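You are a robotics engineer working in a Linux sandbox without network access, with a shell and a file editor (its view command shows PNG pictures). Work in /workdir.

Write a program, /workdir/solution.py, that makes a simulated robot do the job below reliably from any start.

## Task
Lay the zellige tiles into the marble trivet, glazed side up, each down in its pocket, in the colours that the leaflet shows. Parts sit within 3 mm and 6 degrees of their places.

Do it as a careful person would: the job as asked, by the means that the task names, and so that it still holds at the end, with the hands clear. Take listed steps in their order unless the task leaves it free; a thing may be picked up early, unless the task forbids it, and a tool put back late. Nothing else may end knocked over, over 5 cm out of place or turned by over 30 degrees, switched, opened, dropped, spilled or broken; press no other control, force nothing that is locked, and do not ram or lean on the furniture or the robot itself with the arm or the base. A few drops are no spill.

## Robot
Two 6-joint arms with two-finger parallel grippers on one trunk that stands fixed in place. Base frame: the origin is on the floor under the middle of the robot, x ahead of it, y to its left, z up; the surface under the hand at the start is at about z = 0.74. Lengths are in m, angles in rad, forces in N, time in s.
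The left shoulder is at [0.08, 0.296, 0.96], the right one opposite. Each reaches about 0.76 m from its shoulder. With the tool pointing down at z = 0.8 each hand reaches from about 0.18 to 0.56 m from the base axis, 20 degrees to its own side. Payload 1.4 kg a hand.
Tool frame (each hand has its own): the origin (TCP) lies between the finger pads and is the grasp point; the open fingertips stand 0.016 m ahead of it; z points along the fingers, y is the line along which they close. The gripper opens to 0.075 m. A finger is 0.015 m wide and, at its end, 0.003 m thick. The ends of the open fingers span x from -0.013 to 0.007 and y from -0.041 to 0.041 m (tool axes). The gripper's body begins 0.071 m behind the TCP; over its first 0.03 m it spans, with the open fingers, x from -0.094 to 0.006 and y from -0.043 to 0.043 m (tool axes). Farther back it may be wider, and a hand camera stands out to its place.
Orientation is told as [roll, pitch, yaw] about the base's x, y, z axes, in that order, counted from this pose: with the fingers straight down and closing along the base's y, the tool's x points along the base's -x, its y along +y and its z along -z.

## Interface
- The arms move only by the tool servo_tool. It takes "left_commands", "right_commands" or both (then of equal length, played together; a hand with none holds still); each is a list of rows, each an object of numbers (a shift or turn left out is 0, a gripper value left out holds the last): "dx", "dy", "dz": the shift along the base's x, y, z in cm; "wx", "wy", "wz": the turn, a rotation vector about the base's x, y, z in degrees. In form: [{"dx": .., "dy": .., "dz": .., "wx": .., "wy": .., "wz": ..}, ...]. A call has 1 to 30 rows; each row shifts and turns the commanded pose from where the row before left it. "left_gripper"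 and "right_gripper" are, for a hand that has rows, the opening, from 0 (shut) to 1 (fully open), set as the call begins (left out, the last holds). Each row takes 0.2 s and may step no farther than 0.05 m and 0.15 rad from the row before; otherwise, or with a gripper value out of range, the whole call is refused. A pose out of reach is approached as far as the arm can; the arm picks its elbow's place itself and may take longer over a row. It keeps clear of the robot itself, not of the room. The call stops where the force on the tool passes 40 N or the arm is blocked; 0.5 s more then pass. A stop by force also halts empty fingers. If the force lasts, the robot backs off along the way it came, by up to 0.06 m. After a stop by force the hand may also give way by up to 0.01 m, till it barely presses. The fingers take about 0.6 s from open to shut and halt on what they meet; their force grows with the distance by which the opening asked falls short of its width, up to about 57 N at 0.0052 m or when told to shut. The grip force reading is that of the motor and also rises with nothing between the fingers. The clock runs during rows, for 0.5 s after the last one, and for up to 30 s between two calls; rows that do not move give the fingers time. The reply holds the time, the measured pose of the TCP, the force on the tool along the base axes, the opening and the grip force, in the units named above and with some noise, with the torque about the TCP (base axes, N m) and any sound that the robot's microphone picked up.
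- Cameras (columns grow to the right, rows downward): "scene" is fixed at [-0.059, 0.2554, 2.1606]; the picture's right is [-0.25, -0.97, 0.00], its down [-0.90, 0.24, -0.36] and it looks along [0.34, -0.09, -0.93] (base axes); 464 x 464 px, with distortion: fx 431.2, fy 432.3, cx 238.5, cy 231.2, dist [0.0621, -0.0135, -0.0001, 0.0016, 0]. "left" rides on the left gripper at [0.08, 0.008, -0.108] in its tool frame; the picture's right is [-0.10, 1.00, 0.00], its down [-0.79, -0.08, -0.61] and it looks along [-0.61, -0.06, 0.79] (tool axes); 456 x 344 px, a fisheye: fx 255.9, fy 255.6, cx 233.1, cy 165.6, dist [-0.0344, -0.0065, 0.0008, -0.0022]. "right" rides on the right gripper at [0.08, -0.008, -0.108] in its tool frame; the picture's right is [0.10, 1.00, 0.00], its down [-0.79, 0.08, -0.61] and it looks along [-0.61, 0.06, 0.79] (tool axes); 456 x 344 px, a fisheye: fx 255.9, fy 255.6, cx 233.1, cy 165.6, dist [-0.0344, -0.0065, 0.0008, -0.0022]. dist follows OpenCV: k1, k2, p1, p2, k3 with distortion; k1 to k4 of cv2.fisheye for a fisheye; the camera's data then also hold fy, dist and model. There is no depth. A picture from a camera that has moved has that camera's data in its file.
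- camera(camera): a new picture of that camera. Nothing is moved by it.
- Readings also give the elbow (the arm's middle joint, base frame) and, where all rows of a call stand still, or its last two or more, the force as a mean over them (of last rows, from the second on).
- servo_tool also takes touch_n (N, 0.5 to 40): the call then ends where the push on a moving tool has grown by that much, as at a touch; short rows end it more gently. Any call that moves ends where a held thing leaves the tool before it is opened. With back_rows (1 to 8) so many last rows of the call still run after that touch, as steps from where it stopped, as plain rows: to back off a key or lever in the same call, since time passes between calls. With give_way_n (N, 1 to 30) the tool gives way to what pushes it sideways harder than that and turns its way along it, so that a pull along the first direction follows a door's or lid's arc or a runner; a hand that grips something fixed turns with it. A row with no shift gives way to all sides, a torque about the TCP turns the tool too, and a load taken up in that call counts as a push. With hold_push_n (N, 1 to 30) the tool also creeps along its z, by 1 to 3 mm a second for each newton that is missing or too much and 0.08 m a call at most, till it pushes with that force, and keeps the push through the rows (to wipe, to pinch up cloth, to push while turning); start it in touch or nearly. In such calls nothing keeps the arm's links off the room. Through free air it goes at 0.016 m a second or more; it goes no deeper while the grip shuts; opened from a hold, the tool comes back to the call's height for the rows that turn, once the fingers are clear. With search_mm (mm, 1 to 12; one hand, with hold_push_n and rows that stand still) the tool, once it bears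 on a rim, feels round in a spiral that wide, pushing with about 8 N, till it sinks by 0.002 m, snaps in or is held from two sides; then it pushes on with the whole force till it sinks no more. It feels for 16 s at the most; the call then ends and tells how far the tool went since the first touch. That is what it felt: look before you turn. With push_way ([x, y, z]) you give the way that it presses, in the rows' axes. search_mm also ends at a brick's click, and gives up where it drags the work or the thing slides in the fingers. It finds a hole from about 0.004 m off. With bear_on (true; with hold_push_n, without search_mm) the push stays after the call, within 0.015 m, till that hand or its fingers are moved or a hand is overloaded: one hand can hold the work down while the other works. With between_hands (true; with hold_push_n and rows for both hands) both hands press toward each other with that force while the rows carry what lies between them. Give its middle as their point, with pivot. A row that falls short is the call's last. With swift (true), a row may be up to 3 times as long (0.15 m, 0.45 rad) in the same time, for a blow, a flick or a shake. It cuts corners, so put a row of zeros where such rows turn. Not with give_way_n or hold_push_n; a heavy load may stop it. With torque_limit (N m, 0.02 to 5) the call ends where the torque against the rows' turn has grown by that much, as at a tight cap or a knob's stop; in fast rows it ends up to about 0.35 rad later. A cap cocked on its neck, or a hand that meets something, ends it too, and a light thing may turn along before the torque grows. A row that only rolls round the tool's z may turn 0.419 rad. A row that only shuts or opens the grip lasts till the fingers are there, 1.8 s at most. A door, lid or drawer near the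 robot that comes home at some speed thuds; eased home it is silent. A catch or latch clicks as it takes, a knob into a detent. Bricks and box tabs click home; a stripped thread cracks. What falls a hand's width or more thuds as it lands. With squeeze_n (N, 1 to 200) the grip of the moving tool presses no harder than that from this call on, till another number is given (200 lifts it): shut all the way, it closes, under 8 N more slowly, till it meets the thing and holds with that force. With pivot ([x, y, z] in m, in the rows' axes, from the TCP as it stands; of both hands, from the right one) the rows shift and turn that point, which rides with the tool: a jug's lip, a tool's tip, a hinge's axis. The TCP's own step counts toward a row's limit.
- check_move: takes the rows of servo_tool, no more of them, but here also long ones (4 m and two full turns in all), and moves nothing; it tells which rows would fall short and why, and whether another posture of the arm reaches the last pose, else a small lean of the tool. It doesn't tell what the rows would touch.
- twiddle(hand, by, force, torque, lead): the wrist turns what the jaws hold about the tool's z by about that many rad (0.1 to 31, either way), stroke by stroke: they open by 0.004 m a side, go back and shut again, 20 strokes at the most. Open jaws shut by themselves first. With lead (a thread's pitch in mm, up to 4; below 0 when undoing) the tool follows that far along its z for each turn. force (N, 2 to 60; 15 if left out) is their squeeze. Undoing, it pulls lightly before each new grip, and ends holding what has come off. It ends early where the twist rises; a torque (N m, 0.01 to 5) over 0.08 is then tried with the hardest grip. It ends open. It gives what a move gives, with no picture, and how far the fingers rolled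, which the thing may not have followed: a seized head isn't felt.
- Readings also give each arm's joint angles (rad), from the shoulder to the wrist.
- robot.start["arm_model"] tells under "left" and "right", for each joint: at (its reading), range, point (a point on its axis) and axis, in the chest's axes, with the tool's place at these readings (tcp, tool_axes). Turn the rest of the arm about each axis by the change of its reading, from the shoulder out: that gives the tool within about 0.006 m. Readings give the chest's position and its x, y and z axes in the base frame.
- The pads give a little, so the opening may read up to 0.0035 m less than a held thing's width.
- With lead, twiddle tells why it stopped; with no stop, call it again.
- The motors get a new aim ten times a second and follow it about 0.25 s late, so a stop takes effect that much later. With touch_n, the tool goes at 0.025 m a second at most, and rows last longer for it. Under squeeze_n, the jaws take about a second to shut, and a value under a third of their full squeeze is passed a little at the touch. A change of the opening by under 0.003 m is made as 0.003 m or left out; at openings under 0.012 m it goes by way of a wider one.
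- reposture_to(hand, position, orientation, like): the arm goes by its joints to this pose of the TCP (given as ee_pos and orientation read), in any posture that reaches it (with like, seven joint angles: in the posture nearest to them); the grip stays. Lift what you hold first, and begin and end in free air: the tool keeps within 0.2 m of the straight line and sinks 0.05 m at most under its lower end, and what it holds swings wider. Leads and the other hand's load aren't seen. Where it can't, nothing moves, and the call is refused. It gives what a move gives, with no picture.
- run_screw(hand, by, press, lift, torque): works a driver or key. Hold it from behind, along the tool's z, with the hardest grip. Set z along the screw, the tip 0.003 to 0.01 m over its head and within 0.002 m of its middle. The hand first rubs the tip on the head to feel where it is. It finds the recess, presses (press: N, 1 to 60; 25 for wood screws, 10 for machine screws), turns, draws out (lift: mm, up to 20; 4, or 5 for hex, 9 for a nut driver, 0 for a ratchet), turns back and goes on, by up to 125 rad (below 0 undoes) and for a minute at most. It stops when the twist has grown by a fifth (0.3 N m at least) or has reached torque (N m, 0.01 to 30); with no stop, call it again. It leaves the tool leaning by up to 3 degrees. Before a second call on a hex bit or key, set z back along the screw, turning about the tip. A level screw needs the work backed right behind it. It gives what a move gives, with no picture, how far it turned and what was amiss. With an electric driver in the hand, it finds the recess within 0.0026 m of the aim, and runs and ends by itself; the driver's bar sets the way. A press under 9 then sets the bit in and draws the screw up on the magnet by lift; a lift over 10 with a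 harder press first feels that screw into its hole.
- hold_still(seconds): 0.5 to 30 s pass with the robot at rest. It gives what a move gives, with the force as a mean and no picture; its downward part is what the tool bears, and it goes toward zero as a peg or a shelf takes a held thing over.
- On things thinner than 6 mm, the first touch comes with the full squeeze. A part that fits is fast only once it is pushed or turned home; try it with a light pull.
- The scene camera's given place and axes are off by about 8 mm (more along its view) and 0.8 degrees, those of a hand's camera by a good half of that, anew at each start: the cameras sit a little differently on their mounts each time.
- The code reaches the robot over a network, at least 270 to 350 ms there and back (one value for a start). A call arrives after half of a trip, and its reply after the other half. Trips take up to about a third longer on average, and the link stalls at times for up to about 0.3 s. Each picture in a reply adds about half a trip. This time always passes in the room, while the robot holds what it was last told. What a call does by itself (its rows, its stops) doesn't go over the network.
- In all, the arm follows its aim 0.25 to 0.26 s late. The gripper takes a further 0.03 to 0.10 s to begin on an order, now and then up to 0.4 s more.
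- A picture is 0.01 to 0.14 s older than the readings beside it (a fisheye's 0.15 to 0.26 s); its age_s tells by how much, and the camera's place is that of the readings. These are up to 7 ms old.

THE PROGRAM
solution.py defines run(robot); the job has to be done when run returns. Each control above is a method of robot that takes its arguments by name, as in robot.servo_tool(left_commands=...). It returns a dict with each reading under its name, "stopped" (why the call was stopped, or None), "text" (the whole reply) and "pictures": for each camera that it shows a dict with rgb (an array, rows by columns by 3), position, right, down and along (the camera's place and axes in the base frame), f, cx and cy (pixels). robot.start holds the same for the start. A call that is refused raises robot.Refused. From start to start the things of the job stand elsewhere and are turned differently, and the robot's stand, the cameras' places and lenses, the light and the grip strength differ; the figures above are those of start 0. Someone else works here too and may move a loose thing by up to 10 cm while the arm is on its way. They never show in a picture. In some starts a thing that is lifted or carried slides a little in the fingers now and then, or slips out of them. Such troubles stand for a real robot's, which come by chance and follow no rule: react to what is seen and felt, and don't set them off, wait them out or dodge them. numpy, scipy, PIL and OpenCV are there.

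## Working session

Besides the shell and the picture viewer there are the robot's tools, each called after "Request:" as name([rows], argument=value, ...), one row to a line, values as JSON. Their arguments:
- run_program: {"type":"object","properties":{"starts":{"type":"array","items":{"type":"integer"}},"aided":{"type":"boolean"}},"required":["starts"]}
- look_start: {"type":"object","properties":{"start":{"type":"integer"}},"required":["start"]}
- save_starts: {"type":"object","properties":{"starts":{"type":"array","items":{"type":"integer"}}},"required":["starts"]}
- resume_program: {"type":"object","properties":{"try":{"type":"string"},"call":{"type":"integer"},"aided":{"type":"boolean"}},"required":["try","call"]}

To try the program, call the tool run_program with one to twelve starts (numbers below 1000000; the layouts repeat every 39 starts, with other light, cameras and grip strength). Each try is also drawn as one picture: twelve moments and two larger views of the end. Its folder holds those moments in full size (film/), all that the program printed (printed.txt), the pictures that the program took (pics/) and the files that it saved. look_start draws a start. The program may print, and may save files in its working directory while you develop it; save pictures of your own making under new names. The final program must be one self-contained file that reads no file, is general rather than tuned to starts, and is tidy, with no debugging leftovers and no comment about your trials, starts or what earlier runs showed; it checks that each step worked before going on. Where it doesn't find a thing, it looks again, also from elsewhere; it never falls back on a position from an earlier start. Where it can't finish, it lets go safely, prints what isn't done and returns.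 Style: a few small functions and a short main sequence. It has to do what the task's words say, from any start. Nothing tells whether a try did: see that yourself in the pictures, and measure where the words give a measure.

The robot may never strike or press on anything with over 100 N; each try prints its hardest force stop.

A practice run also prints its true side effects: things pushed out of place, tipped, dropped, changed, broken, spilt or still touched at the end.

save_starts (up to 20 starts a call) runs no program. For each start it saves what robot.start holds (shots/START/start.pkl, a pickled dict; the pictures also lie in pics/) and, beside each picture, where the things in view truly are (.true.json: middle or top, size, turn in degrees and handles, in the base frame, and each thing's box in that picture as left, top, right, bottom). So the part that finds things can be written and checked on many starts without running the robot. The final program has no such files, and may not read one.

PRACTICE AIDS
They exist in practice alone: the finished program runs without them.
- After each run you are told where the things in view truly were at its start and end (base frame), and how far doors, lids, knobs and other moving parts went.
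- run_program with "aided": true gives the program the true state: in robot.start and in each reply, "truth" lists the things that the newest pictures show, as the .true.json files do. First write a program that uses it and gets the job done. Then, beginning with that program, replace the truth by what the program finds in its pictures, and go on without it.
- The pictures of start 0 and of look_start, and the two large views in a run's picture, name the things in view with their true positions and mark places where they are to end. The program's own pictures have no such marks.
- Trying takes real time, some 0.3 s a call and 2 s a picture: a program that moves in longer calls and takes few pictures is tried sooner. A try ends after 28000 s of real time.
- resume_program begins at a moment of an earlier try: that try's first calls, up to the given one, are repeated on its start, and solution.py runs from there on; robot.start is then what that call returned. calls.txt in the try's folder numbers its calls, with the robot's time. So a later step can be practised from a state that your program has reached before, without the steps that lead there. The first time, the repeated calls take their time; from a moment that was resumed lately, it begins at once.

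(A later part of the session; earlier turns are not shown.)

```bash
cd /workdir && wc -l src/*.py dev.py && cat mk.sh && cat ed.py && ls
```

```text
  194 src/a_geometry.py
  179 src/b_vision.py
  258 src/c_find.py
  271 src/d_arm.py
   94 src/e_plan.py
  533 src/f_job.py
  131 dev.py
 1660 total
cd /workdir; cat src/*.py dev.py > solution.py; python3 -c "import ast;ast.parse(open('solution.py').read())"; python3 -m pyflakes solution.py 2>/dev/null; true
def sub(f,a,b,n=1):
    s=open(f).read(); assert s.count(a)==n,(f,a,s.count(a)); open(f,'w').write(s.replace(a,b))
def between(f,a,b,new):
    s=open(f).read(); i=s.index(a); k=s.index(b,i) if b else len(s); open(f,'w').write(s[:i]+new+s[k:])
A,B,C,D,E,F=[f'src/{x}.py' for x in 'a_geometry b_vision c_find d_arm e_plan f_job'.split()]
base.py
cal.pkl
cal.py
cal2.py
cal3.py
cal4.py
cal5.pkl
cal5.py
cal6.py
cal7.py
cal8.pkl
cal8.py
cal9.py
cam.py
cem.py
cl1.py
cl2.py
cl3.py
cl4.py
cl5.py
cl6.py
close.pkl
collect.py
collect2.py
dev.py
e.py
e10.py
e11.py
e12.py
e13.py
e14.py
e15.py
e2.py
e3.py
e4.py
e5.py
e6.py
e7.py
e8.py
e9.py
ed.py
exp1.py
exp2.py
exp3.py
fin.py
fitfing.py
fitgeo.py
i1.py
i2.py
i3.py
i4.py
i5.py
i6.py
kin.py
laid.pkl
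lens.py
lf.py
lib.py
m1.py
m2.py
m3.py
mk.sh
mos.py
mv1.py
mv2.py
o1.py
o2.py
off.py
old
pics
plan1.py
plan2.py
plan3.py
plan4.py
plan5.py
plan6.py
plan7.py
plan8.py
pr1.py
pr2.py
q1.py
q2.py
q3.py
q4.py
q5.py
q6.py
reach2.py
rp.py
runs
s1.py
s2.py
s3.py
s4.py
s5.py
seated.pkl
see.pkl
shots
sl1.py
solution.py
src
st0.py
st1.py
st2.py
st3.py
st4.py
st5.py
st6.py
stF.pkl
standing.pkl
start0
stat.py
study.pkl
surv.pkl
sv1.py
sv2.py
sv3.py
sv4.py
t1.py
t2.py
t3.py
t4.py
tr.sh
tst.py
tt.py
v
z1.py
z2.py
z3.py
z4.py
z5.py
z6.py
z7.py
z8.py
z9.py
```

```bash
cd /workdir && cat src/f_job.py
```

```text
# ---------------------------------------------------------------- handling one tile

HOVER = 11 * MM  # over its seat, a tile is then just clear of the marble


def line_up(arm, locate, tolerance):
    """Moves the tool to a pose in free air, which locate finds anew in each view. Returns the last view and pose."""
    for attempt in range(10):
        view = arm.look()
        goal = locate(view)
        miss = step_to(goal, arm.tool)
        if np.hypot(*miss[:2]) + 20 * MM * abs(miss[5]) < tolerance + (0.18 * attempt) ** 2 * MM and abs(miss[2]) < 4 * MM:
            return view, goal
        arm.approach(goal)
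    raise Trouble(f"the {arm.name} hand does not come to rest where it should")


def sink(arm, goal, up):
    """Lowers the tool, which is lined up over a goal, to the goal's height."""
    def over():
        return (arm.tool - goal)[:3, 3] @ up

    arm.follow(arm.line(shifted(arm.aim, *(-over() * up)), 4 * MM), rest=1)
    if abs(over()) > 2 * MM:
        arm.steer(goal)
    if over() > 4 * MM:
        raise Trouble(f"the {arm.name} hand's fingers do not get down")


def feel_top(grip, tile):
    """Touches a level tile with the shut fingers, for its height."""
    touch = tile.pose @ pose((0, 0, grip.bite)) @ grip.hold
    touch[:2, 3] += 33 * MM * max(0, grip.lean - 0.5) * touch[:2, 0]  # fingers that lean far slide ahead as they bear
    grip.arm.travel(shifted(touch, z=22 * MM), rest=2, opening=0)
    grip.arm.steer(shifted(touch, z=8 * MM))
    grip.arm.push_down()
    height = grip.arm.tool[2, 3]
    if grip.arm.reply[grip.arm.name + "_contact_force"][2] < 4:  # friction in the joints may pass for a touch
        grip.arm.push_down(rows=6, force=9)
    higher = min(height, grip.arm.tool[2, 3]) - touch[2, 3]
    if abs(higher) > 9 * MM:
        raise Trouble(f"the {tile.name} is not felt where it was")
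    tile.pose = shifted(tile.pose, z=higher + grip.arm.give)


def pick(grip, tile, obstacles):
    """Feels for the tile, lines the fingers up with it and shuts them on it."""
    arm, lies_level = grip.arm, tilt_of(tile.pose) < 5 * DEG
    gap = np.clip(grip.room(tile.pose, obstacles) / 2, 3 * MM, 6 * MM)
    above = pose((0, 0, grip.bite + 6 * MM)) @ grip.hold
    if lies_level:
        feel_top(grip, tile)
        arm.rise(tile.pose[2, 3] + 20 * MM)
    else:
        arm.travel(shifted(tile.pose @ above, z=20 * MM))
    arm.follow([], rest=2, opening=grip.width + 2 * gap)
    arm.approach(tile.pose @ above)
    planned = tile.pose
    prior = near_to(planned, (5 * MM, 5 * MM, (0.25 if lies_level else 3) * MM), (0.2 * DEG, 0.2 * DEG, 10 * DEG))

    def locate(view):
        tile.pose, _, clear = search_tile(view, tile.shape, turned(tile.pose, 12 * DEG), 20, lambda T: prior)
        if clear < 0.45 or apart(tile.pose, planned) > 16 * MM:
            raise Trouble(f"the {tile.name} is not seen where it was")
        return tile.pose @ above

    line_up(arm, locate, min(gap / 2, 2.5 * MM))
    sink(arm, tile.pose @ grip.hold, tile.pose[:3, 2])
    load = Load(grip, tile)
    arm.follow([], rest=6, opening=0, squeeze_n=45)
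    return load


class Load:
    """A tile between the fingers; held is its pose in the tool's frame."""

    def __init__(self, grip, tile):
        self.grip, self.arm, self.tile, self.raised = grip, grip.arm, tile, 0.0
        x, _, z = (inv(self.arm.tool) @ tile.pose)[:3, 3]
        self.held = pose((x, 0, z), inv(grip.hold)[:3, :3])

    @property
    def pose(self):
        return self.arm.tool @ self.held

    def ray(self):
        """The way from the camera to the tile, along which a picture tells little about its place."""
        way = (self.pose - self.arm.tool @ self.arm.mount)[:3, 3]
        return way / np.linalg.norm(way)

    def overreach(self):
        """How far above its seat the tile is when the fingers come down on the marble."""
        return max(0, 7 * MM * np.sin(abs(self.grip.lean)) - apply(inv(self.held), TIP)[2] - PROUD)

    def is_held(self):
        return -4.5 * MM < self.arm.opening - self.grip.width < 1.5 * MM

    def check(self):
        if not self.is_held():
            raise Trouble(f"the {self.arm.name} hand does not hold the {self.tile.name}")

    def see(self, view, in_air=True):
        """Finds how the tile sits in the fingers, at its known distance from the camera, and hides it in the view."""
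        self.check()
        shape, before, ray, to_tool = self.tile.shape, self.pose, self.ray(), inv(self.arm.tool)

        def prior(T):
            moved = step_to(self.held, to_tool @ T) / (4 * MM, 0.5 * MM, 4 * MM, 0.2 * DEG, DEG, 0.2 * DEG)
            return np.r_[moved, (T - before)[:3, 3] @ ray / (0.15 * MM)]

        T, _, clear = search_tile(view, shape, [before], 12 if in_air else 2, lambda T: prior, foot=in_air)
        if clear > 0.4:
            self.held = to_tool @ T
        view.hide(apply(self.pose, np.concatenate([lifted(1.1 * OUTLINE[shape], z) for z in (0, -THICK)])))

    def foot_is_hidden(self, above, below):
        """Whether marble shows, in the second view, where the first one shows the tile's bare foot."""
        T = above.camera @ inv(self.arm.mount) @ self.held
        points = lines_in_sight(above, self.tile.shape, T)[:, 0]
        uv = above.pixels(apply(T, points[np.isclose(points[:, 2], -PROFILE[1, 1])] - (0, 0, 2.6 * MM)))
        return len(uv) > 3 and np.median((logs_of(sample(below.rgb, uv)) - logs_of(sample(above.rgb, uv)))[:, 2]) > 0.15

    def carry_over(self, goal):
        self.arm.travel(shifted(goal, z=26 * MM) @ inv(self.held), rest=2)
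        self.arm.approach(shifted(goal, z=HOVER + 2 * MM) @ inv(self.held))

    def insert(self, seat_in, attempt):
        """Lowers the tile into the seat that seat_in finds in a view. Returns whether it went in."""
        def locate(view):
            self.see(view)
            return shifted(seat_in(view), z=HOVER) @ inv(self.held)

        above, _ = line_up(self.arm, locate, 0.9 * MM)
        self.arm.push_down(force=6 + attempt)
        below = self.arm.look()
        sunk = self.foot_is_hidden(above, below)
        self.see(below, in_air=False)
        miss, ray, overreach = (self.pose - seat_in(below))[:3, 3], self.ray(), self.overreach()
        miss[2] -= overreach
        if np.linalg.norm(np.cross(miss, ray)) < 3 * MM and miss[2] < (4.5 if sunk else 1 + 0.4 * attempt) * MM:
            self.arm.give += 0.3 * np.clip(self.raised - miss @ ray * ray[2], -4 * MM, 4 * MM)
            return True
        if not sunk and miss[2] > 1.5 * MM:  # it stands on the marble, which tells its distance from the camera
            move = ray * np.clip(0.8 * (7 * MM - overreach - miss[2]) / ray[2], -4 * MM, 4 * MM)
            self.held, self.raised = inv(self.arm.tool) @ shifted(self.pose, *move), self.raised + move[2]
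        return False


def let_go(arm):
    arm.follow([shifted(arm.aim, z=3 * MM)], rest=3, opening=arm.opening + 8 * MM)
    arm.rise(rest=3)


# ---------------------------------------------------------------- the job

SURVEY = [(0.27, 0.46, 0.94, -10), (0.42, 0.46, 0.90, 0), (0.53, 0.46, 0.895, 20),
          (0.53, 0.14, 0.895, 20), (0.42, 0.14, 0.90, 0), (0.27, 0.14, 0.94, -10)]
# Where the marble can be held between its rim and an empty pocket: the place, the hand's heading, and the width.
HANDLES = ([((177 * MM * s, 0), np.pi / 2, 16 * MM) for s in (1, -1)]
           + [((72 * MM * s, 111.5 * MM * t), 0, 53 * MM) for s in (1, -1) for t in (1, -1)])
NOTHING = np.zeros((1, 3))
PATIENCE = 7  # setbacks in a row after which a kind of tile is given up


class Job:
    def __init__(self, robot):
        self.arms = [Arm(robot, "left"), Arm(robot, "right")]
        self.grips = {shape: [Grip(arm, shape, *hold, lean) for arm in self.arms for lean in LEANS
                              for hold in HOLDS[shape.removeprefix("overturned ")]] for shape in OUTLINE}
        self.pockets, self.tiles, self.doubted, self.places = all_pockets(), [], [], []
        self.trivet = self.trivet_at_first = self.load = self.kind = None
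        self.troubles, self.setbacks = 0, collections.Counter()

    def use(self, arm):
        for other in self.arms:
            if other is not arm:
                other.park()
        return arm

    def empty(self, kind=None):
        return [pocket for pocket in self.pockets if not pocket.filled and kind in (None, pocket.kind)]

    def to_do(self):
        return [pocket for pocket in self.empty() if self.setbacks[pocket.kind] < PATIENCE and self.puts(pocket)]

    def laid_points(self):
        return np.concatenate([NOTHING] + [top_points(p.shape, self.trivet @ p.seat) for p in self.pockets if p.filled])

    def obstacles(self, but=None):
        rim = apply(self.trivet, polygon_edges(lifted(RIM), 4 * MM)[:, 0])
        return np.concatenate([rim, self.laid_points()] + [top_points(t.shape, t.pose) for t in self.tiles if t is not but])

    def takes(self, tile):
        return options(self.grips[tile.shape], tile.shape, tile.pose, self.obstacles(tile))

    def puts(self, pocket, trivet=None):
        seat = (self.trivet if trivet is None else trivet) @ pocket.seat
        return options([grip for grip in self.grips[pocket.shape] if grip.firm], pocket.shape, seat, self.laid_points())

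    # ------------------------------------------------------------ looking

    def get_bearings(self):
        """Finds the trivet, and on it the errors of both arms."""
        for arm in self.arms:
            arm.reset(arm.parked)
        for x, arm in itertools.product((0.38, 0.45, 0.3), self.arms):
            self.use(arm).travel(tool_pose((x, 0.1 * arm.side, 0.94), -20 * DEG * arm.side, 10 * DEG))
            trivet, share = find_trivet(arm.look(), self.pockets)
            if share > 0.75:
                self.trivet = calibrate({arm: study_trivet(self.use(arm), trivet) for arm in self.arms}, trivet)
                return
        raise Trouble("the trivet was not found")

    def survey(self):
        """Looks over the whole worktop, after each trouble from other places, for the trivet and the tiles."""
        views, aside = [], (0, 0.035, -0.035)[self.troubles % 3]
        for arm in self.arms:
            for x, y, z, lean in SURVEY:
                self.use(arm).travel(tool_pose((x, y * arm.side + aside, z), 0, lean * DEG), rest=5, opening=14 * MM)
                views.append(arm.look())
        self.locate_trivet(best_views(views, self.trivet[:3, 3]))
        self.check_laid(views)
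        self.find_tiles(views)

    def locate_trivet(self, views):
        T, share = fit_trivet(views, self.trivet, self.pockets, (8, 5, 3, 2.5))
        if share < 0.5:
            guesses = [facing_as(guess, self.trivet) for guess in trivet_guesses(views[0])]
            T, share = best_fit(fit_trivet(views, guess, self.pockets, (8, 5, 3, 2.5)) for guess in guesses)
        if share < 0.45:
            raise Trouble("the trivet was not found again")
        self.trivet = level((*T[:2, 3], TRIVET_Z), yaw_of(T))

    def trivet_in(self, view):
        """The trivet's pose as one view shows it, which leaves out the errors of that arm."""
        T, share = search_trivet(view, self.trivet, self.pockets)
        if share < 0.4:
            raise Trouble("the trivet is not where it was")
        return T

    def check_laid(self, views):
        trivet_in = functools.cache(lambda view: search_trivet(view, self.trivet, self.pockets)[0])
        for pocket in self.pockets:
            best = best_views(views, (self.trivet @ pocket.seat)[:3, 3])
            pocket.filled = pocket.filled and any(offset_in(view, pocket, trivet_in(view)) < 4.5 * MM for view in best)

    def find_tiles(self, views):
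        """Takes as loose tiles the likeliest finds of each kind, as many as there are empty pockets."""
        finds = []
        for colour, spots in glaze_spots(views, self.trivet).items():
            laid = [self.trivet @ p.seat for p in self.pockets if p.filled and p.colour == colour]
            for spot in [s for s in spots if s[0] < 0.72 and all(apart(pose(s), T) > 20 * MM for T in laid)][:24]:
                tile, sure = identify(best_views(views, spot), colour, spot)
                doubts = sum(t.colour == colour and apart(t.pose, pose(spot)) < 20 * MM for t in self.doubted)
                finds.append((sure * 0.6 ** (doubts + (colour == "black" and outside(self.trivet, spot) < 0)), tile))
        self.tiles = []
        for sure, tile in sorted(finds, key=first, reverse=True):
            if sure > 0.04 and self.lacks(tile) and all(apart(tile.pose, t.pose) > 25 * MM for t in self.tiles):
                self.tiles.append(tile)

    def lacks(self, tile):
        """Whether fewer loose tiles like this one are known than there are empty pockets for them."""
        def count(things):
            return sum(thing.shape in tile.shape and tile.colour in ("bare", thing.colour) for thing in things)

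        return count(self.tiles) < count(self.empty())

    def study(self, tile):
        """Looks closely at a tile that seemed loose; it may turn out to be laid."""
        arm, tool = slanting_view(self.arms, tile.pose[:3, 3])
        self.use(arm).travel(tool, opening=FULL_OPENING)
        view = arm.look()
        for pocket in self.empty(tile.kind):
            if apart(self.trivet @ pocket.seat, tile.pose) < 15 * MM and is_laid(view, pocket, self.trivet_in(view)):
                pocket.filled = True
                return self.tiles.remove(tile)
        T, clear = close_fit(view, tile)
        sunk = outside(self.trivet, T[:3, 3]) < 0 and T[2, 3] < TRIVET_Z + 5 * MM
        if clear < 0.45 or sunk or apart(T, tile.pose) > 28 * MM:
            self.doubted.append(tile)
            raise Trouble(f"the {tile.name} is not where it seemed to be")
        tile.pose, tile.studied = T, True
        if tilt_of(T) > 60 * DEG:
            self.topple(tile)
            raise Trouble(f"the {tile.name} stood on its side")

    # ------------------------------------------------------------ moving tiles

    def topple(self, tile):
        """Tips a tile that stands on its side over onto its back."""
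        glazed = tile.pose if tile.shape in SHAPES else tile.pose @ OVER
        middle, back = apply(glazed, (0, 0, -THICK / 2)) + (0, 0, 2 * MM), -glazed[:3, 2] * (1, 1, 0)
        for arm, lean in itertools.product(sorted(self.arms, key=lambda arm: -arm.side * middle[1]), (20, 10, 34, 0)):
            start, end = (tips_at(middle + way * MM * back, arm.heading_to(middle), lean * DEG) for way in (-32, 18))
            if can_work(arm, start) and can_work(arm, end) and clears_leaflet(end):
                self.use(arm).travel(shifted(start, z=20 * MM), opening=0)
                arm.approach(start)
                return arm.steer(end)

    def take(self, grip, tile, T):
        self.use(grip.arm)
        tile.pose = T
        self.load = pick(grip, tile, self.obstacles(tile))
        self.load.check()
        self.tiles.remove(tile)
        if tilt_of(T) < 5 * DEG and outside(self.trivet, T[:3, 3]) > 0:
            self.places.append(tile.pose[:3, 3])

    def lay(self, seat, pocket):
        """Lays the held tile into a pocket and sees that it lies in it."""
        arm, local = self.load.arm, inv(self.trivet) @ seat
        for attempt in range(6):
            self.load.carry_over(seat)
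            if self.load.insert(lambda view: self.trivet_in(view) @ local, attempt):
                break
        else:
            raise Trouble(f"the {pocket.name} does not go down into its pocket")
        self.load = None
        let_go(arm)
        view = arm.look()
        pocket.filled = offset_in(view, pocket, self.trivet_in(view)) < 3.5 * MM
        if not pocket.filled:
            raise Trouble(f"the {pocket.name} does not lie in its pocket")
        self.setbacks[pocket.kind] = 0

    def set_down(self, spot):
        """Leaves the held tile level at a free spot."""
        load = self.load
        load.carry_over(spot)
        load.see(load.arm.look())
        load.arm.steer(shifted(spot, z=7 * MM) @ inv(load.held))
        load.arm.push_down()
        load.tile.pose, self.load = level(load.pose[:3, 3], yaw_of(load.pose)), None
        self.tiles.append(load.tile)
        let_go(load.arm)

    def is_free(self, point, obstacles):
        return np.hypot(*(obstacles - point)[:, :2].T).min() > 55 * MM and outside(self.trivet, point) > 0

    def free_spots(self, obstacles):
        """Places before the trivet, or where tiles have lain, that are well clear of everything."""
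        before = itertools.product((0.31, 0.27, 0.23), self.trivet[1, 3] + np.arange(-0.32, 0.33, 0.08), [TABLE_Z + THICK])
        return [spot for spot in [*before, *self.places] if self.is_free(spot, obstacles)]

    def detour(self, tile, takes):
        """The best move of a tile to a free spot, from where it can then be laid."""
        puts = [self.puts(pocket) for pocket in self.empty(tile.kind)]
        grips, obstacles, moves = set(takes).union(*puts), self.obstacles(tile), []
        for spot, yaw in itertools.product(self.free_spots(obstacles), np.arange(0, SYMMETRY[tile.shape], np.pi / 8)):
            there = options(grips, tile.shape, level(spot, yaw), obstacles)
            cost, grip, start, end = cheapest(takes, there)
            if grip:
                cost += min((cheapest(there, put)[0] for put in puts), default=0) + 12 * max(0, 0.29 - spot[0])
                moves.append((cost, grip, start, end))
        if not moves:
            raise Trouble(f"the {tile.name} cannot be moved")
        return min(moves, key=first)

    def set_aside(self, tile):
        self.setbacks[self.kind] += 1
        _, grip, start, end = self.detour(tile, self.takes(tile))
        self.take(grip, tile, start)
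        self.set_down(end)

    def tipping_poses(self, grip, obstacles):
        """Low poses over free spots, each with its cost, in which the hand leans so far back that its tile is past upright."""
        tipped = tool_pose((0, 0, 0), 0, max(grip.lean - 110 * DEG, -72 * DEG))
        for (x, y, _), heading in itertools.product(self.free_spots(obstacles), np.arange(0, 360, 30) * DEG):
            T = level((x, y, TRIVET_Z - lowest(tipped)), heading) @ tipped
            heel, wrist = apply(T, [(-0.094, 0, -0.071), (-TCP_ASIDE, 0, -TCP_AHEAD)])
            clear = max(x, heel[0]) < 0.5 and wrist[0] > 0.215 and self.is_free(heel, obstacles)
            if clear and grip.arm.reaches(T) and grip.arm.reaches(shifted(T, z=40 * MM)):
                yield np.abs(grip.arm.joints(T)[0][3:]).max() + 12 * max(0, 0.29 - x) + grip.arm.shyness(T), T

    def turn_over(self, tile):
        """Takes an overturned tile with the hand leaning forward, and lets it roll out with the hand leaning back."""
        takes, obstacles = self.takes(tile), self.obstacles(tile)
        for grip in sorted(takes, key=lambda grip: takes[grip][0] + 8 * (not grip.firm) + 6 * abs(grip.lean - 40 * DEG)):
            if poses := list(self.tipping_poses(grip, obstacles)):
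                _, tool = min(poses, key=first)
                self.take(grip, tile, takes[grip][1])
                grip.arm.travel(shifted(tool, z=40 * MM))
                grip.arm.steer(tool)
                grip.arm.follow([], rest=4, opening=FULL_OPENING)
                self.load = None
                return grip.arm.rise(0.88)

    def advance(self, kind):
        """Takes one step toward filling the pockets of a kind."""
        self.kind = kind
        strays = [tile for tile in self.tiles if tile.colour == "bare" or outside(self.trivet, tile.pose[:3, 3]) < 0]
        tiles = strays or [tile for tile in self.tiles if tile.kind == kind]
        unknown = [tile for tile in tiles if not tile.studied]
        if not tiles:
            raise Trouble(f"no loose {kind[1]} {kind[0]} was found")
        if unknown:
            return self.study(max(unknown, key=lambda tile: tile.pose[1, 3]))
        if strays and strays[0].colour == "bare":
            self.turn_over(strays[0])
            raise Trouble("a tile lay upside down")
        if strays:
            return self.set_aside(strays[0])
        pockets = [pocket for pocket in self.to_do() if pocket.kind == kind]
        puts = [self.puts(pocket) for pocket in pockets]
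        moves = [[cheapest(takes, put) for put in puts] for takes in map(self.takes, tiles)]
        pairs = zip(*linear_sum_assignment([[move[0] for move in row] for row in moves]))
        i, k = min(pairs, key=lambda pair: moves[pair[0]][pair[1]][0])
        _, grip, start, seat = moves[i][k]
        if not grip:
            return self.set_aside(tiles[i])
        self.take(grip, tiles[i], start)
        self.lay(seat, pockets[k])

    # ------------------------------------------------------------ bringing the trivet within reach

    def worst_cost(self, trivet):
        return max(min((grip.cost + strain for grip, (strain, _) in self.puts(pocket, trivet).items()), default=99)
                   for pocket in self.pockets)

    def handy_place(self):
        """A place, hardly off the trivet's own, at which no hand has to lean far for the farthest pockets."""
        goals = []
        for nearer, turn in itertools.product(np.array([30, 36, 43]) * MM, np.array([0, 13, -13, 25, -25]) * DEG):
            goal = stepped(self.trivet_at_first, np.array([-nearer, 0, 0, 0, 0, turn]))
            room = min((outside(goal, tile.pose[:3, 3]) for tile in self.tiles), default=1)
            if room > 30 * MM or not turn:
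                goals.append((self.worst_cost(goal) + 60 * nearer + 3 * abs(turn) + 40 * max(0, 60 * MM - room), goal))
        return min(goals, key=first)[1]

    def pinch(self, arm, goal):
        """Takes hold of the marble between the rim and an empty pocket at the arm's side. Returns the hold."""
        holds = []
        for (place, heading, width), flip, lean in itertools.product(HANDLES, (0, np.pi), LEANS):
            hold = tips_at((*place, -8 * MM), heading + flip, lean)
            T = self.trivet @ hold
            if T[1, 1] > 0.7 and arm.side * (T - self.trivet)[1, 3] > 0 and can_work(arm, T) and can_work(arm, goal @ hold):
                holds.append((abs(lean - 12 * DEG) + T[0, 3] + 0.15 * arm.shyness(T), hold, width))
        if not holds:
            raise Trouble("the trivet cannot be taken hold of")
        _, hold, width = min(holds, key=first)
        arm.travel(shifted(self.trivet @ hold, z=26 * MM), opening=width + 30 * MM)
        arm.approach(shifted(self.trivet @ hold, z=14 * MM))
        _, over = line_up(arm, lambda view: shifted(self.trivet_in(view) @ hold, z=14 * MM), 1.5 * MM)
        sink(arm, shifted(over, z=-14 * MM), np.array([0, 0, 1]))
        arm.follow([], rest=6, opening=0, squeeze_n=200)
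        if abs(arm.opening - width) > 7 * MM:
            raise Trouble(f"the {arm.name} hand does not hold the trivet")
        return inv(self.trivet) @ arm.tool

    def slide_trivet(self, goal, lift):
        """Both hands take some of the trivet's weight and slide it, for as long as their hold lasts."""
        self.use(None)
        holds = {arm: self.pinch(arm, goal) for arm in self.arms}
        start, step = self.trivet, step_to(self.trivet, goal)
        overhang = start[0, 3] - np.mean([arm.tool[0, 3] for arm in self.arms])
        step[1] += 0.4 * overhang * step_to(self.trivet_at_first, goal)[5]  # in a turn, the far end drags
        way = [pose((0, 0, lift / 2))] + [shifted(stepped(start, s * step), z=lift) @ inv(start) for s in np.linspace(0, 1, 11)]
        with contextlib.suppress(Trouble):
            play({arm: [motion @ arm.aim for motion in way] for arm in self.arms}, rest=2)
            play({arm: [shifted(arm.tool, z=-2 * MM)] for arm in self.arms}, rest=2)
        for arm, hold in holds.items():
            self.trivet = arm.tool @ inv(hold) if arm.opening > 10 * MM else self.trivet
        play({arm: [] for arm in self.arms}, rest=3, opening=max(arm.opening for arm in self.arms) + 20 * MM)
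        for arm in self.arms:
            arm.rise(0.85, rest=4)
        self.locate_trivet([arm.look() for arm in self.arms])

    def bring_within_reach(self):
        if self.trivet_at_first is None:
            self.trivet_at_first = self.trivet
        if self.worst_cost(self.trivet) < 3:
            return
        goal = self.handy_place()
        for lift in np.array([17, 20, 20, 22, 22]) * MM:
            if self.worst_cost(self.trivet) > self.worst_cost(goal) + 1.3:
                self.slide_trivet(goal, lift)

    # ------------------------------------------------------------ the whole

    def note_trouble(self):
        self.troubles += 1
        self.setbacks[self.kind] += 1
        for arm in self.arms:
            arm.mishaps.append(arm.tool)

    def free_hands(self):
        """Puts down what is still held, at a free spot if it can, and brings both hands up and clear."""
        if self.load and self.load.is_held():
            with contextlib.suppress(Trouble):
                self.set_down(self.detour(self.load.tile, {self.load.grip: (0, None)})[3])
        load, self.load = self.load, None
        if load and load.arm.opening > 10 * MM:
            with contextlib.suppress(Trouble):
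                load.arm.push_down(rows=24)
        for arm in self.arms:
            if apply(arm.tool, TIP)[2] < TRAVEL_Z - 15 * MM or load and load.arm is arm:
                with contextlib.suppress(Trouble):
                    let_go(arm)
        for arm in self.arms:
            arm.retreat()

    def work(self):
        """Does what is still to be done, from whatever state things are in, and sees afterwards that it is done."""
        if self.troubles:
            self.free_hands()
        if self.trivet is None:
            self.get_bearings()
        self.survey()
        if self.kind is None and self.setbacks[None] < PATIENCE:
            self.bring_within_reach()
        for _ in range(3):
            while pockets := self.to_do():
                self.advance(pockets[0].kind)
            self.survey()
            if not self.to_do():
                break


def run(robot):
    job = Job(robot)
    while job.troubles < 30:
        try:
            job.work()
            break
        except (Trouble, ValueError, cv2.error) as trouble:
            print("Looking again:", trouble)
            job.note_trouble()
    with contextlib.suppress(Trouble):
        job.free_hands()
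        job.use(None)
    print("Not laid:", ", ".join(pocket.name for pocket in job.empty()) or "nothing")
```

```bash
cd /workdir && cat src/a_geometry.py src/b_vision.py
```

```text
"""Lays the zellige tiles into the marble trivet, step by step as the leaflet shows."""
import collections
import contextlib
import functools
import itertools

import cv2
import numpy as np
from scipy.optimize import least_squares, linear_sum_assignment
from scipy.spatial.transform import Rotation

MM = 1e-3
DEG = np.pi / 180


# ---------------------------------------------------------------- poses (4 x 4 matrices)

def pose(position=(0, 0, 0), turn=(0, 0, 0)):
    """A pose from a position and a rotation vector or matrix."""
    T = np.eye(4)
    T[:3, :3] = turn if np.shape(turn) == (3, 3) else cv2.Rodrigues(np.array(turn, float))[0]
    T[:3, 3] = position
    return T


def level(position, yaw):
    return pose(position, (0, 0, yaw))


def inv(T):
    return pose(-T[:3, :3].T @ T[:3, 3], T[:3, :3].T)


def apply(T, points):
    return np.asarray(points) @ T[:3, :3].T + T[:3, 3]


def shifted(T, x=0.0, y=0.0, z=0.0):
    return pose((x, y, z)) @ T


def stepped(T, step):
    """T shifted by step[:3] and turned about its origin by step[3:], both in the outer axes."""
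    return pose(T[:3, 3] + step[:3], pose(turn=step[3:])[:3, :3] @ T[:3, :3])


def step_to(A, B):
    return np.r_[B[:3, 3] - A[:3, 3], Rotation.from_matrix(B[:3, :3] @ A[:3, :3].T).as_rotvec()]


def yaw_of(T):
    return np.arctan2(T[1, 0], T[0, 0])


def tilt_of(T):
    return np.arccos(np.clip(T[2, 2], -1, 1))


def apart(A, B):
    return np.hypot(*(A[:2, 3] - B[:2, 3]))


def wrap(angle, period=2 * np.pi):
    return (angle + period / 2) % period - period / 2


DOWN = pose(turn=np.diag([-1.0, 1.0, -1.0]))


def tool_pose(position, yaw=0.0, lean=0.0, side=0.0):
    """Fingers down; they lean forward about the closing line and sideways across it."""
    return level(position, yaw) @ pose(turn=(0, -lean, 0)) @ pose(turn=(side, 0, 0)) @ DOWN


# ---------------------------------------------------------------- the arm's links

UPPER_ARM, FOREARM, FOREARM_BEND = 0.264, np.hypot(0.245, 0.06), np.arctan2(0.06, 0.245)
WRIST, TCP_AHEAD, TCP_ASIDE = 0.074, 0.1663, 0.044


def joints_for(side, T):
    """Joint angles (in one sense for both arms) for a tool pose, and the reach left over in m."""
    centre = T[:3, 3] - TCP_AHEAD * T[:3, 2] - TCP_ASIDE * T[:3, 0] - (0.06, 0.3 * side, 0.96)
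    swing = np.arctan2(centre[1], centre[0])
    c, s = np.cos(swing), np.sin(swing)
    x, _, z = (np.array([[c, s, 0], [-s, c, 0], [0, 0, 1]]) @ T[:3, :3]).T
    pitch = np.arctan2(z[0], z[2]) % (2 * np.pi)
    out = np.hypot(centre[0], centre[1]) - 0.02 - WRIST * np.sin(pitch)
    up = centre[2] - WRIST * np.cos(pitch)
    span = np.hypot(out, up)
    elbow = np.arccos(np.clip((span**2 - UPPER_ARM**2 - FOREARM**2) / (2 * UPPER_ARM * FOREARM), -1, 1))
    shoulder = np.arctan2(out, up) - np.arctan2(FOREARM * np.sin(elbow), UPPER_ARM + FOREARM * np.cos(elbow))
    elbow += FOREARM_BEND
    c, s = np.cos(pitch), np.sin(pitch)
    roll = np.arctan2(x[1] * (s * z[0] + c * z[2]) - z[1] * (s * x[0] + c * x[2]), c * x[0] - s * x[2])
    angles = np.array([swing, shoulder, elbow, pitch - shoulder - elbow, np.arcsin(np.clip(z[1], -1, 1)), roll])
    return angles, UPPER_ARM + FOREARM - span


def tool_for(side, q):
    T = level((0.06, 0.3 * side, 0.96), q[0]) @ pose((0.02, 0, 0), (0, q[1], 0))
    T = T @ pose((0, 0, UPPER_ARM), (0, q[2], 0)) @ pose((-0.06, 0, 0.245), (0, q[3], 0))
    return T @ pose((0, 0, WRIST), (-q[4], 0, 0)) @ pose(turn=(0, 0, q[5])) @ pose((TCP_ASIDE, 0, TCP_AHEAD))


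# ---------------------------------------------------------------- the trivet and its tiles

TABLE_Z, TRIVET_Z = 0.74, 0.76
THICK, PROUD = 17 * MM, 9.5 * MM  # a tile's height, and how far it stands out when it is laid
# The lines round a tile, as inset and depth: its top, the end of the glaze, where the foot draws in, its bottom.
PROFILE = np.array([(0.45, 0), (0, 9.4), (0, 12.5), (3.1, 17)]) * MM


def star(tip):
    angles = np.arange(16) * np.pi / 8
    return np.c_[np.cos(angles), np.sin(angles)] * np.tile([tip, 0.7654 * tip], 8)[:, None]


def grown(polygon, by):
    """An anticlockwise polygon with each side moved outward."""
    along = np.roll(polygon, -1, 0) - polygon
    out = along[:, ::-1] * (1, -1) / np.linalg.norm(along, axis=1)[:, None]
    before = np.roll(out, 1, 0)
    return polygon + by * (out + before) / (1 + (out * before).sum(1))[:, None]


def lifted(polygon, z=0.0):
    return np.c_[polygon, np.full(len(polygon), z)]


OUTLINE = {"large star": star(27 * MM), "small star": star(20 * MM),
           "petal": np.array([(34, 0), (16, 15), (-16, 15), (-34, 0), (-16, -15), (16, -15)]) * MM,
           "diamond": np.array([(27, 0), (0, 17), (-27, 0), (0, -17)]) * MM}
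SYMMETRY = {"large star": np.pi / 4, "small star": np.pi / 4, "petal": np.pi, "diamond": np.pi}
# A tile that lies upside down counts as a shape of its own, whose face is the bare foot.
SHAPES, OVER = list(OUTLINE), pose((0, 0, -THICK), (np.pi, 0, 0))
for table in OUTLINE, SYMMETRY:
    table.update({"overturned " + shape: table[shape] for shape in SHAPES})
RIM = np.array([(185, 50), (97, 138), (-97, 138), (-185, 50), (-185, -50), (-97, -138), (97, -138), (185, -50)]) * MM

# The leaflet's steps: shape, colour, and the pockets' distance from the middle and angles from the long axis.
LEAFLET = [("large star", "red", 0.0, [0]),
           ("petal", "blue", 64 * MM, [22.5, 112.5, 202.5, 292.5]),
           ("petal", "green", 64 * MM, [67.5, 157.5, 247.5, 337.5]),
           ("diamond", "yellow", 99 * MM, [0, 90, 180, 270]),
           ("diamond", "black", 99 * MM, [45, 135, 225, 315]),
           ("small star", "red", 154 * MM, [0, 180])]


class Tile:
    """Its pose is that of the middle of its face, with x along its length."""

    def __init__(self, shape, colour, T):
        self.shape, self.colour, self.pose = shape, colour, T
        self.kind, self.name, self.studied = (shape, colour), f"{colour} {shape}", False

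    @property
    def stands(self):
        return tilt_of(self.pose) > 45 * DEG

    @property
    def middle(self):
        """The middle of its face, or of its body if it stands."""
        return apply(self.pose, (0, 0, -THICK / 2 * self.stands))


class Pocket:
    """Its seat is the pose of its tile in the frame of the trivet's top."""

    def __init__(self, shape, colour, radius, angle):
        self.shape, self.colour, self.kind, self.filled = shape, colour, (shape, colour), False
        self.name = f"{colour} {shape} at {angle} degrees"
        self.seat = level((0, 0, PROUD), angle * DEG) @ pose((radius, 0, 0))
        self.outline = apply(self.seat, lifted(grown(OUTLINE[shape], 0.42 * MM), -PROUD))


def alike(shape, T):
    """All poses in which a tile looks as it does at T."""
    return [T @ level((0, 0, 0), yaw) for yaw in np.arange(0, 6.2, SYMMETRY[shape])]


def facing_as(trivet, other):
    """Of the two poses in which the trivet looks the same, the one that is turned more like the other."""
    return trivet @ level((0, 0, 0), np.pi * round((yaw_of(other) - yaw_of(trivet)) / np.pi))


def outside(trivet, points):
    """How far points lie outside the rim of the trivet."""
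    outward = (np.roll(RIM, -1, 0) - RIM)[:, ::-1] * (1, -1)
    return ((apply(inv(trivet), points)[..., :2] @ outward.T - (RIM * outward).sum(1)) / np.hypot(*outward.T)).max(-1)


def all_pockets():
    return [Pocket(shape, colour, radius, a) for shape, colour, radius, angles in LEAFLET for a in angles]


# ---------------------------------------------------------------- pictures and edge fitting

class View:
    """One picture, with the pose of its camera."""

    def __init__(self, picture, white=(255, 255, 255)):
        self.lens = picture
        rgb = cv2.GaussianBlur(np.asarray(picture["rgb"], np.float32), (0, 0), 0.6)
        self.rgb, self.grey = rgb / np.float32(white), rgb.mean(2)
        u, _, v = np.linalg.svd(np.array([picture["right"], picture["down"], picture["along"]], float).T)
        self.camera = pose(picture["position"], u @ v)
        self.free = np.zeros(self.grey.shape, np.uint8)
        self.free[2:-2, 2:-2] = 1
        slopes = cv2.Scharr(logs_of(self.rgb), -1, 1, 0) / 32 + 1j * cv2.Scharr(logs_of(self.rgb), -1, 0, 1) / 32
        grain = -(slopes**2).sum(2) / ((abs(slopes) ** 2).sum(2) + 0.035**2)
        self.grain = np.float32(np.dstack([grain.real, grain.imag]))  # edges as doubled angles; strong ones of length 1

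    def pixels(self, points):
        x, y, z = np.moveaxis((points - self.camera[:3, 3]) @ self.camera[:3, :3], -1, 0)
        k, r = self.lens["dist"], np.hypot(x, y) + 1e-12
        a = np.minimum(np.arctan2(r, z), 1.3)
        scale = a * (1 + a**2 * (k[0] + a**2 * (k[1] + a**2 * (k[2] + a**2 * k[3])))) / r
        return np.stack([self.lens["f"] * x * scale + self.lens["cx"], self.lens["fy"] * y * scale + self.lens["cy"]], -1)

    def shows(self, uv):
        return sample(self.free, uv, cv2.INTER_NEAREST) > 0

    def hide(self, corners):
        """Marks the pixels that a convex body covers."""
        cv2.fillConvexPoly(self.free, cv2.convexHull(np.round(16 * self.pixels(corners)).astype(np.int32)), 0, shift=4)

    def from_above(self, image, points):
        """The image laid out on a grid of points, and which of them it shows."""
        uv = self.pixels(points)
        return sample(image, uv), self.shows(uv)


def sample(image, uv, how=cv2.INTER_LINEAR):
    values = cv2.remap(image, np.float32(uv).reshape(-1, uv.shape[-2], 2), None, how)
    return values.reshape(uv.shape[:-1] + image.shape[2:])


def logs_of(rgb):
    return np.log(rgb + 0.07)


def edge_points(start, end, outward, spacing):
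    """Rows of point, direction and outward direction along a straight edge."""
    start, end = np.asarray(start, float), np.asarray(end, float)
    length = np.linalg.norm(end - start)
    return [(p, (end - start) / length, outward) for p in np.linspace(start, end, max(3, int(length / spacing) + 2))[1:-1]]


def polygon_edges(polygon, spacing):
    return np.array([row for a, b in zip(polygon, np.roll(polygon, -1, 0))
                     for row in edge_points(a, b, np.cross(b - a, (0, 0, 1)) / np.linalg.norm(b - a), spacing)])


def moved_edges(edges, T):
    return edges @ T[:3, :3].T + [T[:3, 3], (0, 0, 0), (0, 0, 0)]


def edges_in_picture(view, edges, T):
    """Pixels and outward normals of the edges of a thing at pose T."""
    uv, ahead, outside = (view.pixels(apply(T, edges[:, 0] + 1e-4 * d)) for d in (0, edges[:, 1], edges[:, 2]))
    normal = (ahead - uv)[:, ::-1] * (1, -1)
    normal *= (np.sign((normal * (outside - uv)).sum(1)) / np.linalg.norm(normal, axis=1))[:, None]
    return uv, normal


def across(uv, normal, reach):
    """Pixels in half steps along each normal, a little beyond reach to either side."""
    return uv[..., None, :] + normal[:, None] * np.arange(-reach - 1, reach + 1.01, 0.5)[:, None]


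def peak(rise, reach):
    """Where each row of rises, taken across an edge, has its peak; and how high that is."""
    best = rise[:, 1:-1].argmax(1) + 1
    a, b, c = (rise[np.arange(len(rise)), best + k] for k in (-1, 0, 1))
    offset = (best - 1) / 2 - reach + 0.25 * (a - c) / np.minimum(a - 2 * b + c, -1e-6)
    return offset.clip(-reach - 1, reach + 1), np.where((b >= a) & (b >= c), b, 0)


def match_edges(view, edges, T, reach):
    """Points at which the picture brightens outward within reach, with pixels and normals; and how many are in view."""
    uv, normal = edges_in_picture(view, edges, T)
    visible = view.shows(uv + 2 * normal) & view.shows(uv - 2 * normal)
    grey = sample(view.grey, across(uv, normal, reach))
    offset, rise = peak(grey[:, 2:] - grey[:, :-2], reach)
    found = visible & (rise > 3)
    return view, edges[found, 0], (uv + normal * offset[:, None])[found], normal[found], visible.sum()


def fit_edges(match, T, reaches, prior=lambda T: []):
    """Refines a pose on the edges that match(T, reach) finds; prior(T) gives further residuals.

    Returns the pose and the share of the edges in view that fit."""
    for reach in reaches:
        matches = match(T, reach)
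        count = sum(len(points) for _, points, *_ in matches)
        if count < 10:
            return T, 0.0

        def misses(T):
            return np.concatenate([((view.pixels(apply(T, points)) - goal) * normal).sum(1)
                                   for view, points, goal, normal, _ in matches] + [prior(T)])

        miss = misses(T)
        slopes = np.array([misses(stepped(T, d)) - miss for d in 1e-5 * np.eye(6)]).T / 1e-5
        step = np.zeros(6)
        for _ in range(4):
            weight = 1 / (1 + ((miss + slopes @ step) / (0.25 * reach)) ** 2)
            weight[count:] = 1
            step = -np.linalg.solve(slopes.T * weight @ slopes + np.eye(6), slopes.T * weight @ miss)
        T = stepped(T, step)
    return T, np.sum(1 / (1 + (misses(T)[:count] / (0.55 * reach)) ** 4)) / sum(shown for *_, shown in matches)


def near_to(T, shift, turn):
    """A prior that keeps a pose near T: so much shift or turn (base axes) counts as one pixel."""
    scale = np.r_[np.broadcast_to(shift, 3), np.broadcast_to(turn, 3)]
    return lambda P: step_to(T, P) / scale


def upright(T, height):
    """A prior that keeps the tilt of T, and its height more or less."""
    return near_to(T, (5 * MM, 5 * MM, height), (0.05 * DEG, 0.05 * DEG, 10 * DEG))


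# ---------------------------------------------------------------- the hand in its own camera

def nominal_mount(side):
    along = np.array([-0.6096, -0.0592 * side, 0.7905])
    right = np.cross(along, (0, 0, 1))
    right /= np.linalg.norm(right)
    return pose((0.08, 0.008 * side, -0.108), np.array([right, np.cross(along, right), along]).T)


FINGER_BACK = np.array([(7.35, 2.6, 11.7), (8.2, 6.55, -14.2), (8.7, 18.5, -44.3)]) * MM
FINGER_PAD = np.array([(-21.2, 0.26, -4.3), (-52.0, 2.2, -39.3)]) * MM
FINGER_END = np.array([(6.7, 0.2, 14.7), (6.7, 2.2, 14.7)]) * MM


def finger_edges(opening):
    rows = (edge_points(*FINGER_BACK[:2], (0, 1, 0), 3 * MM) + edge_points(*FINGER_BACK[1:], (0, 1, 0), 2 * MM)
            + edge_points(*FINGER_PAD, (0, -1, 0), 2.5 * MM) + edge_points(*FINGER_END, (0, 0, 1), 0.5 * MM))
    edges = np.array(rows)
    edges[:, 0, 1] += opening / 2
    return np.r_[edges, edges * (1, -1, 1)]


def find_mount(picture, side, opening):
    """The camera's true pose on the hand, from the outline of the fingers; and how well that fits."""
    view = View(picture)
    edges, tool = finger_edges(opening), view.camera @ inv(nominal_mount(side))
    _, normal = edges_in_picture(view, edges, tool)
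    steps = np.arange(-14, 14.1) * MM
    shifts = np.array(list(itertools.product(steps[2:-2], steps[2:-2], steps[::2]))) @ view.camera[:3, :3].T
    uv = view.pixels(apply(tool, edges[:, 0]) + shifts[:, None])
    contrast = np.log((sample(view.grey, uv + 2 * normal) + 10) / (sample(view.grey, uv - 2 * normal) + 10))
    guess = shifted(tool, *shifts[contrast.clip(-0.5, 0.7).mean(1).argmax()])
    tool, share = fit_edges(lambda T, reach: [match_edges(view, edges, T, reach)], guess, (3, 2, 1.5, 1.5),
                            near_to(tool, 1, DEG))
    return inv(tool) @ view.camera, share


def hide_hand(view, tool, opening):
    finger = np.array([(8, -0.7, 16), (8, 3.4, 16), (-7, -0.7, 16), (-7, 3.4, 16), (8.5, 7.3, -14), (-30, 0, -14)]) * MM
    root = np.array([(8.5, 7.3, -14), (-30, 0, -14), (8.5, 0, -14), (9, 22, -44), (-58, 1.5, -44), (9, 1, -44)]) * MM
    base = np.array([(9, 22, -44), (-58, 1.5, -44), (9, 1, -44), (9, 30, -62), (9, 0, -62), (-80, 2, -62)]) * MM
    parts = [(part + (0, opening / 2, 0)) * (1, s, 1) for part in (finger, root, base) for s in (1, -1)]
    parts.append(np.array([(x, y, z) for x in (9, -90) for y in np.linspace(-48, 48, 7) for z in (-62, -90)]) * MM)
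    parts.append(np.array([(x, y, z) for x in (9, -5) for y in np.linspace(-55, 55, 7) for z in (-55, -62)]) * MM)
    for part in parts:
        view.hide(apply(tool, part))
    rows, columns = np.indices(view.free.shape)
    view.free[(np.hypot(columns - view.lens["cx"], rows - view.lens["cy"]) > 0.97 * view.lens["f"]) | (rows > 290)] = 0
```

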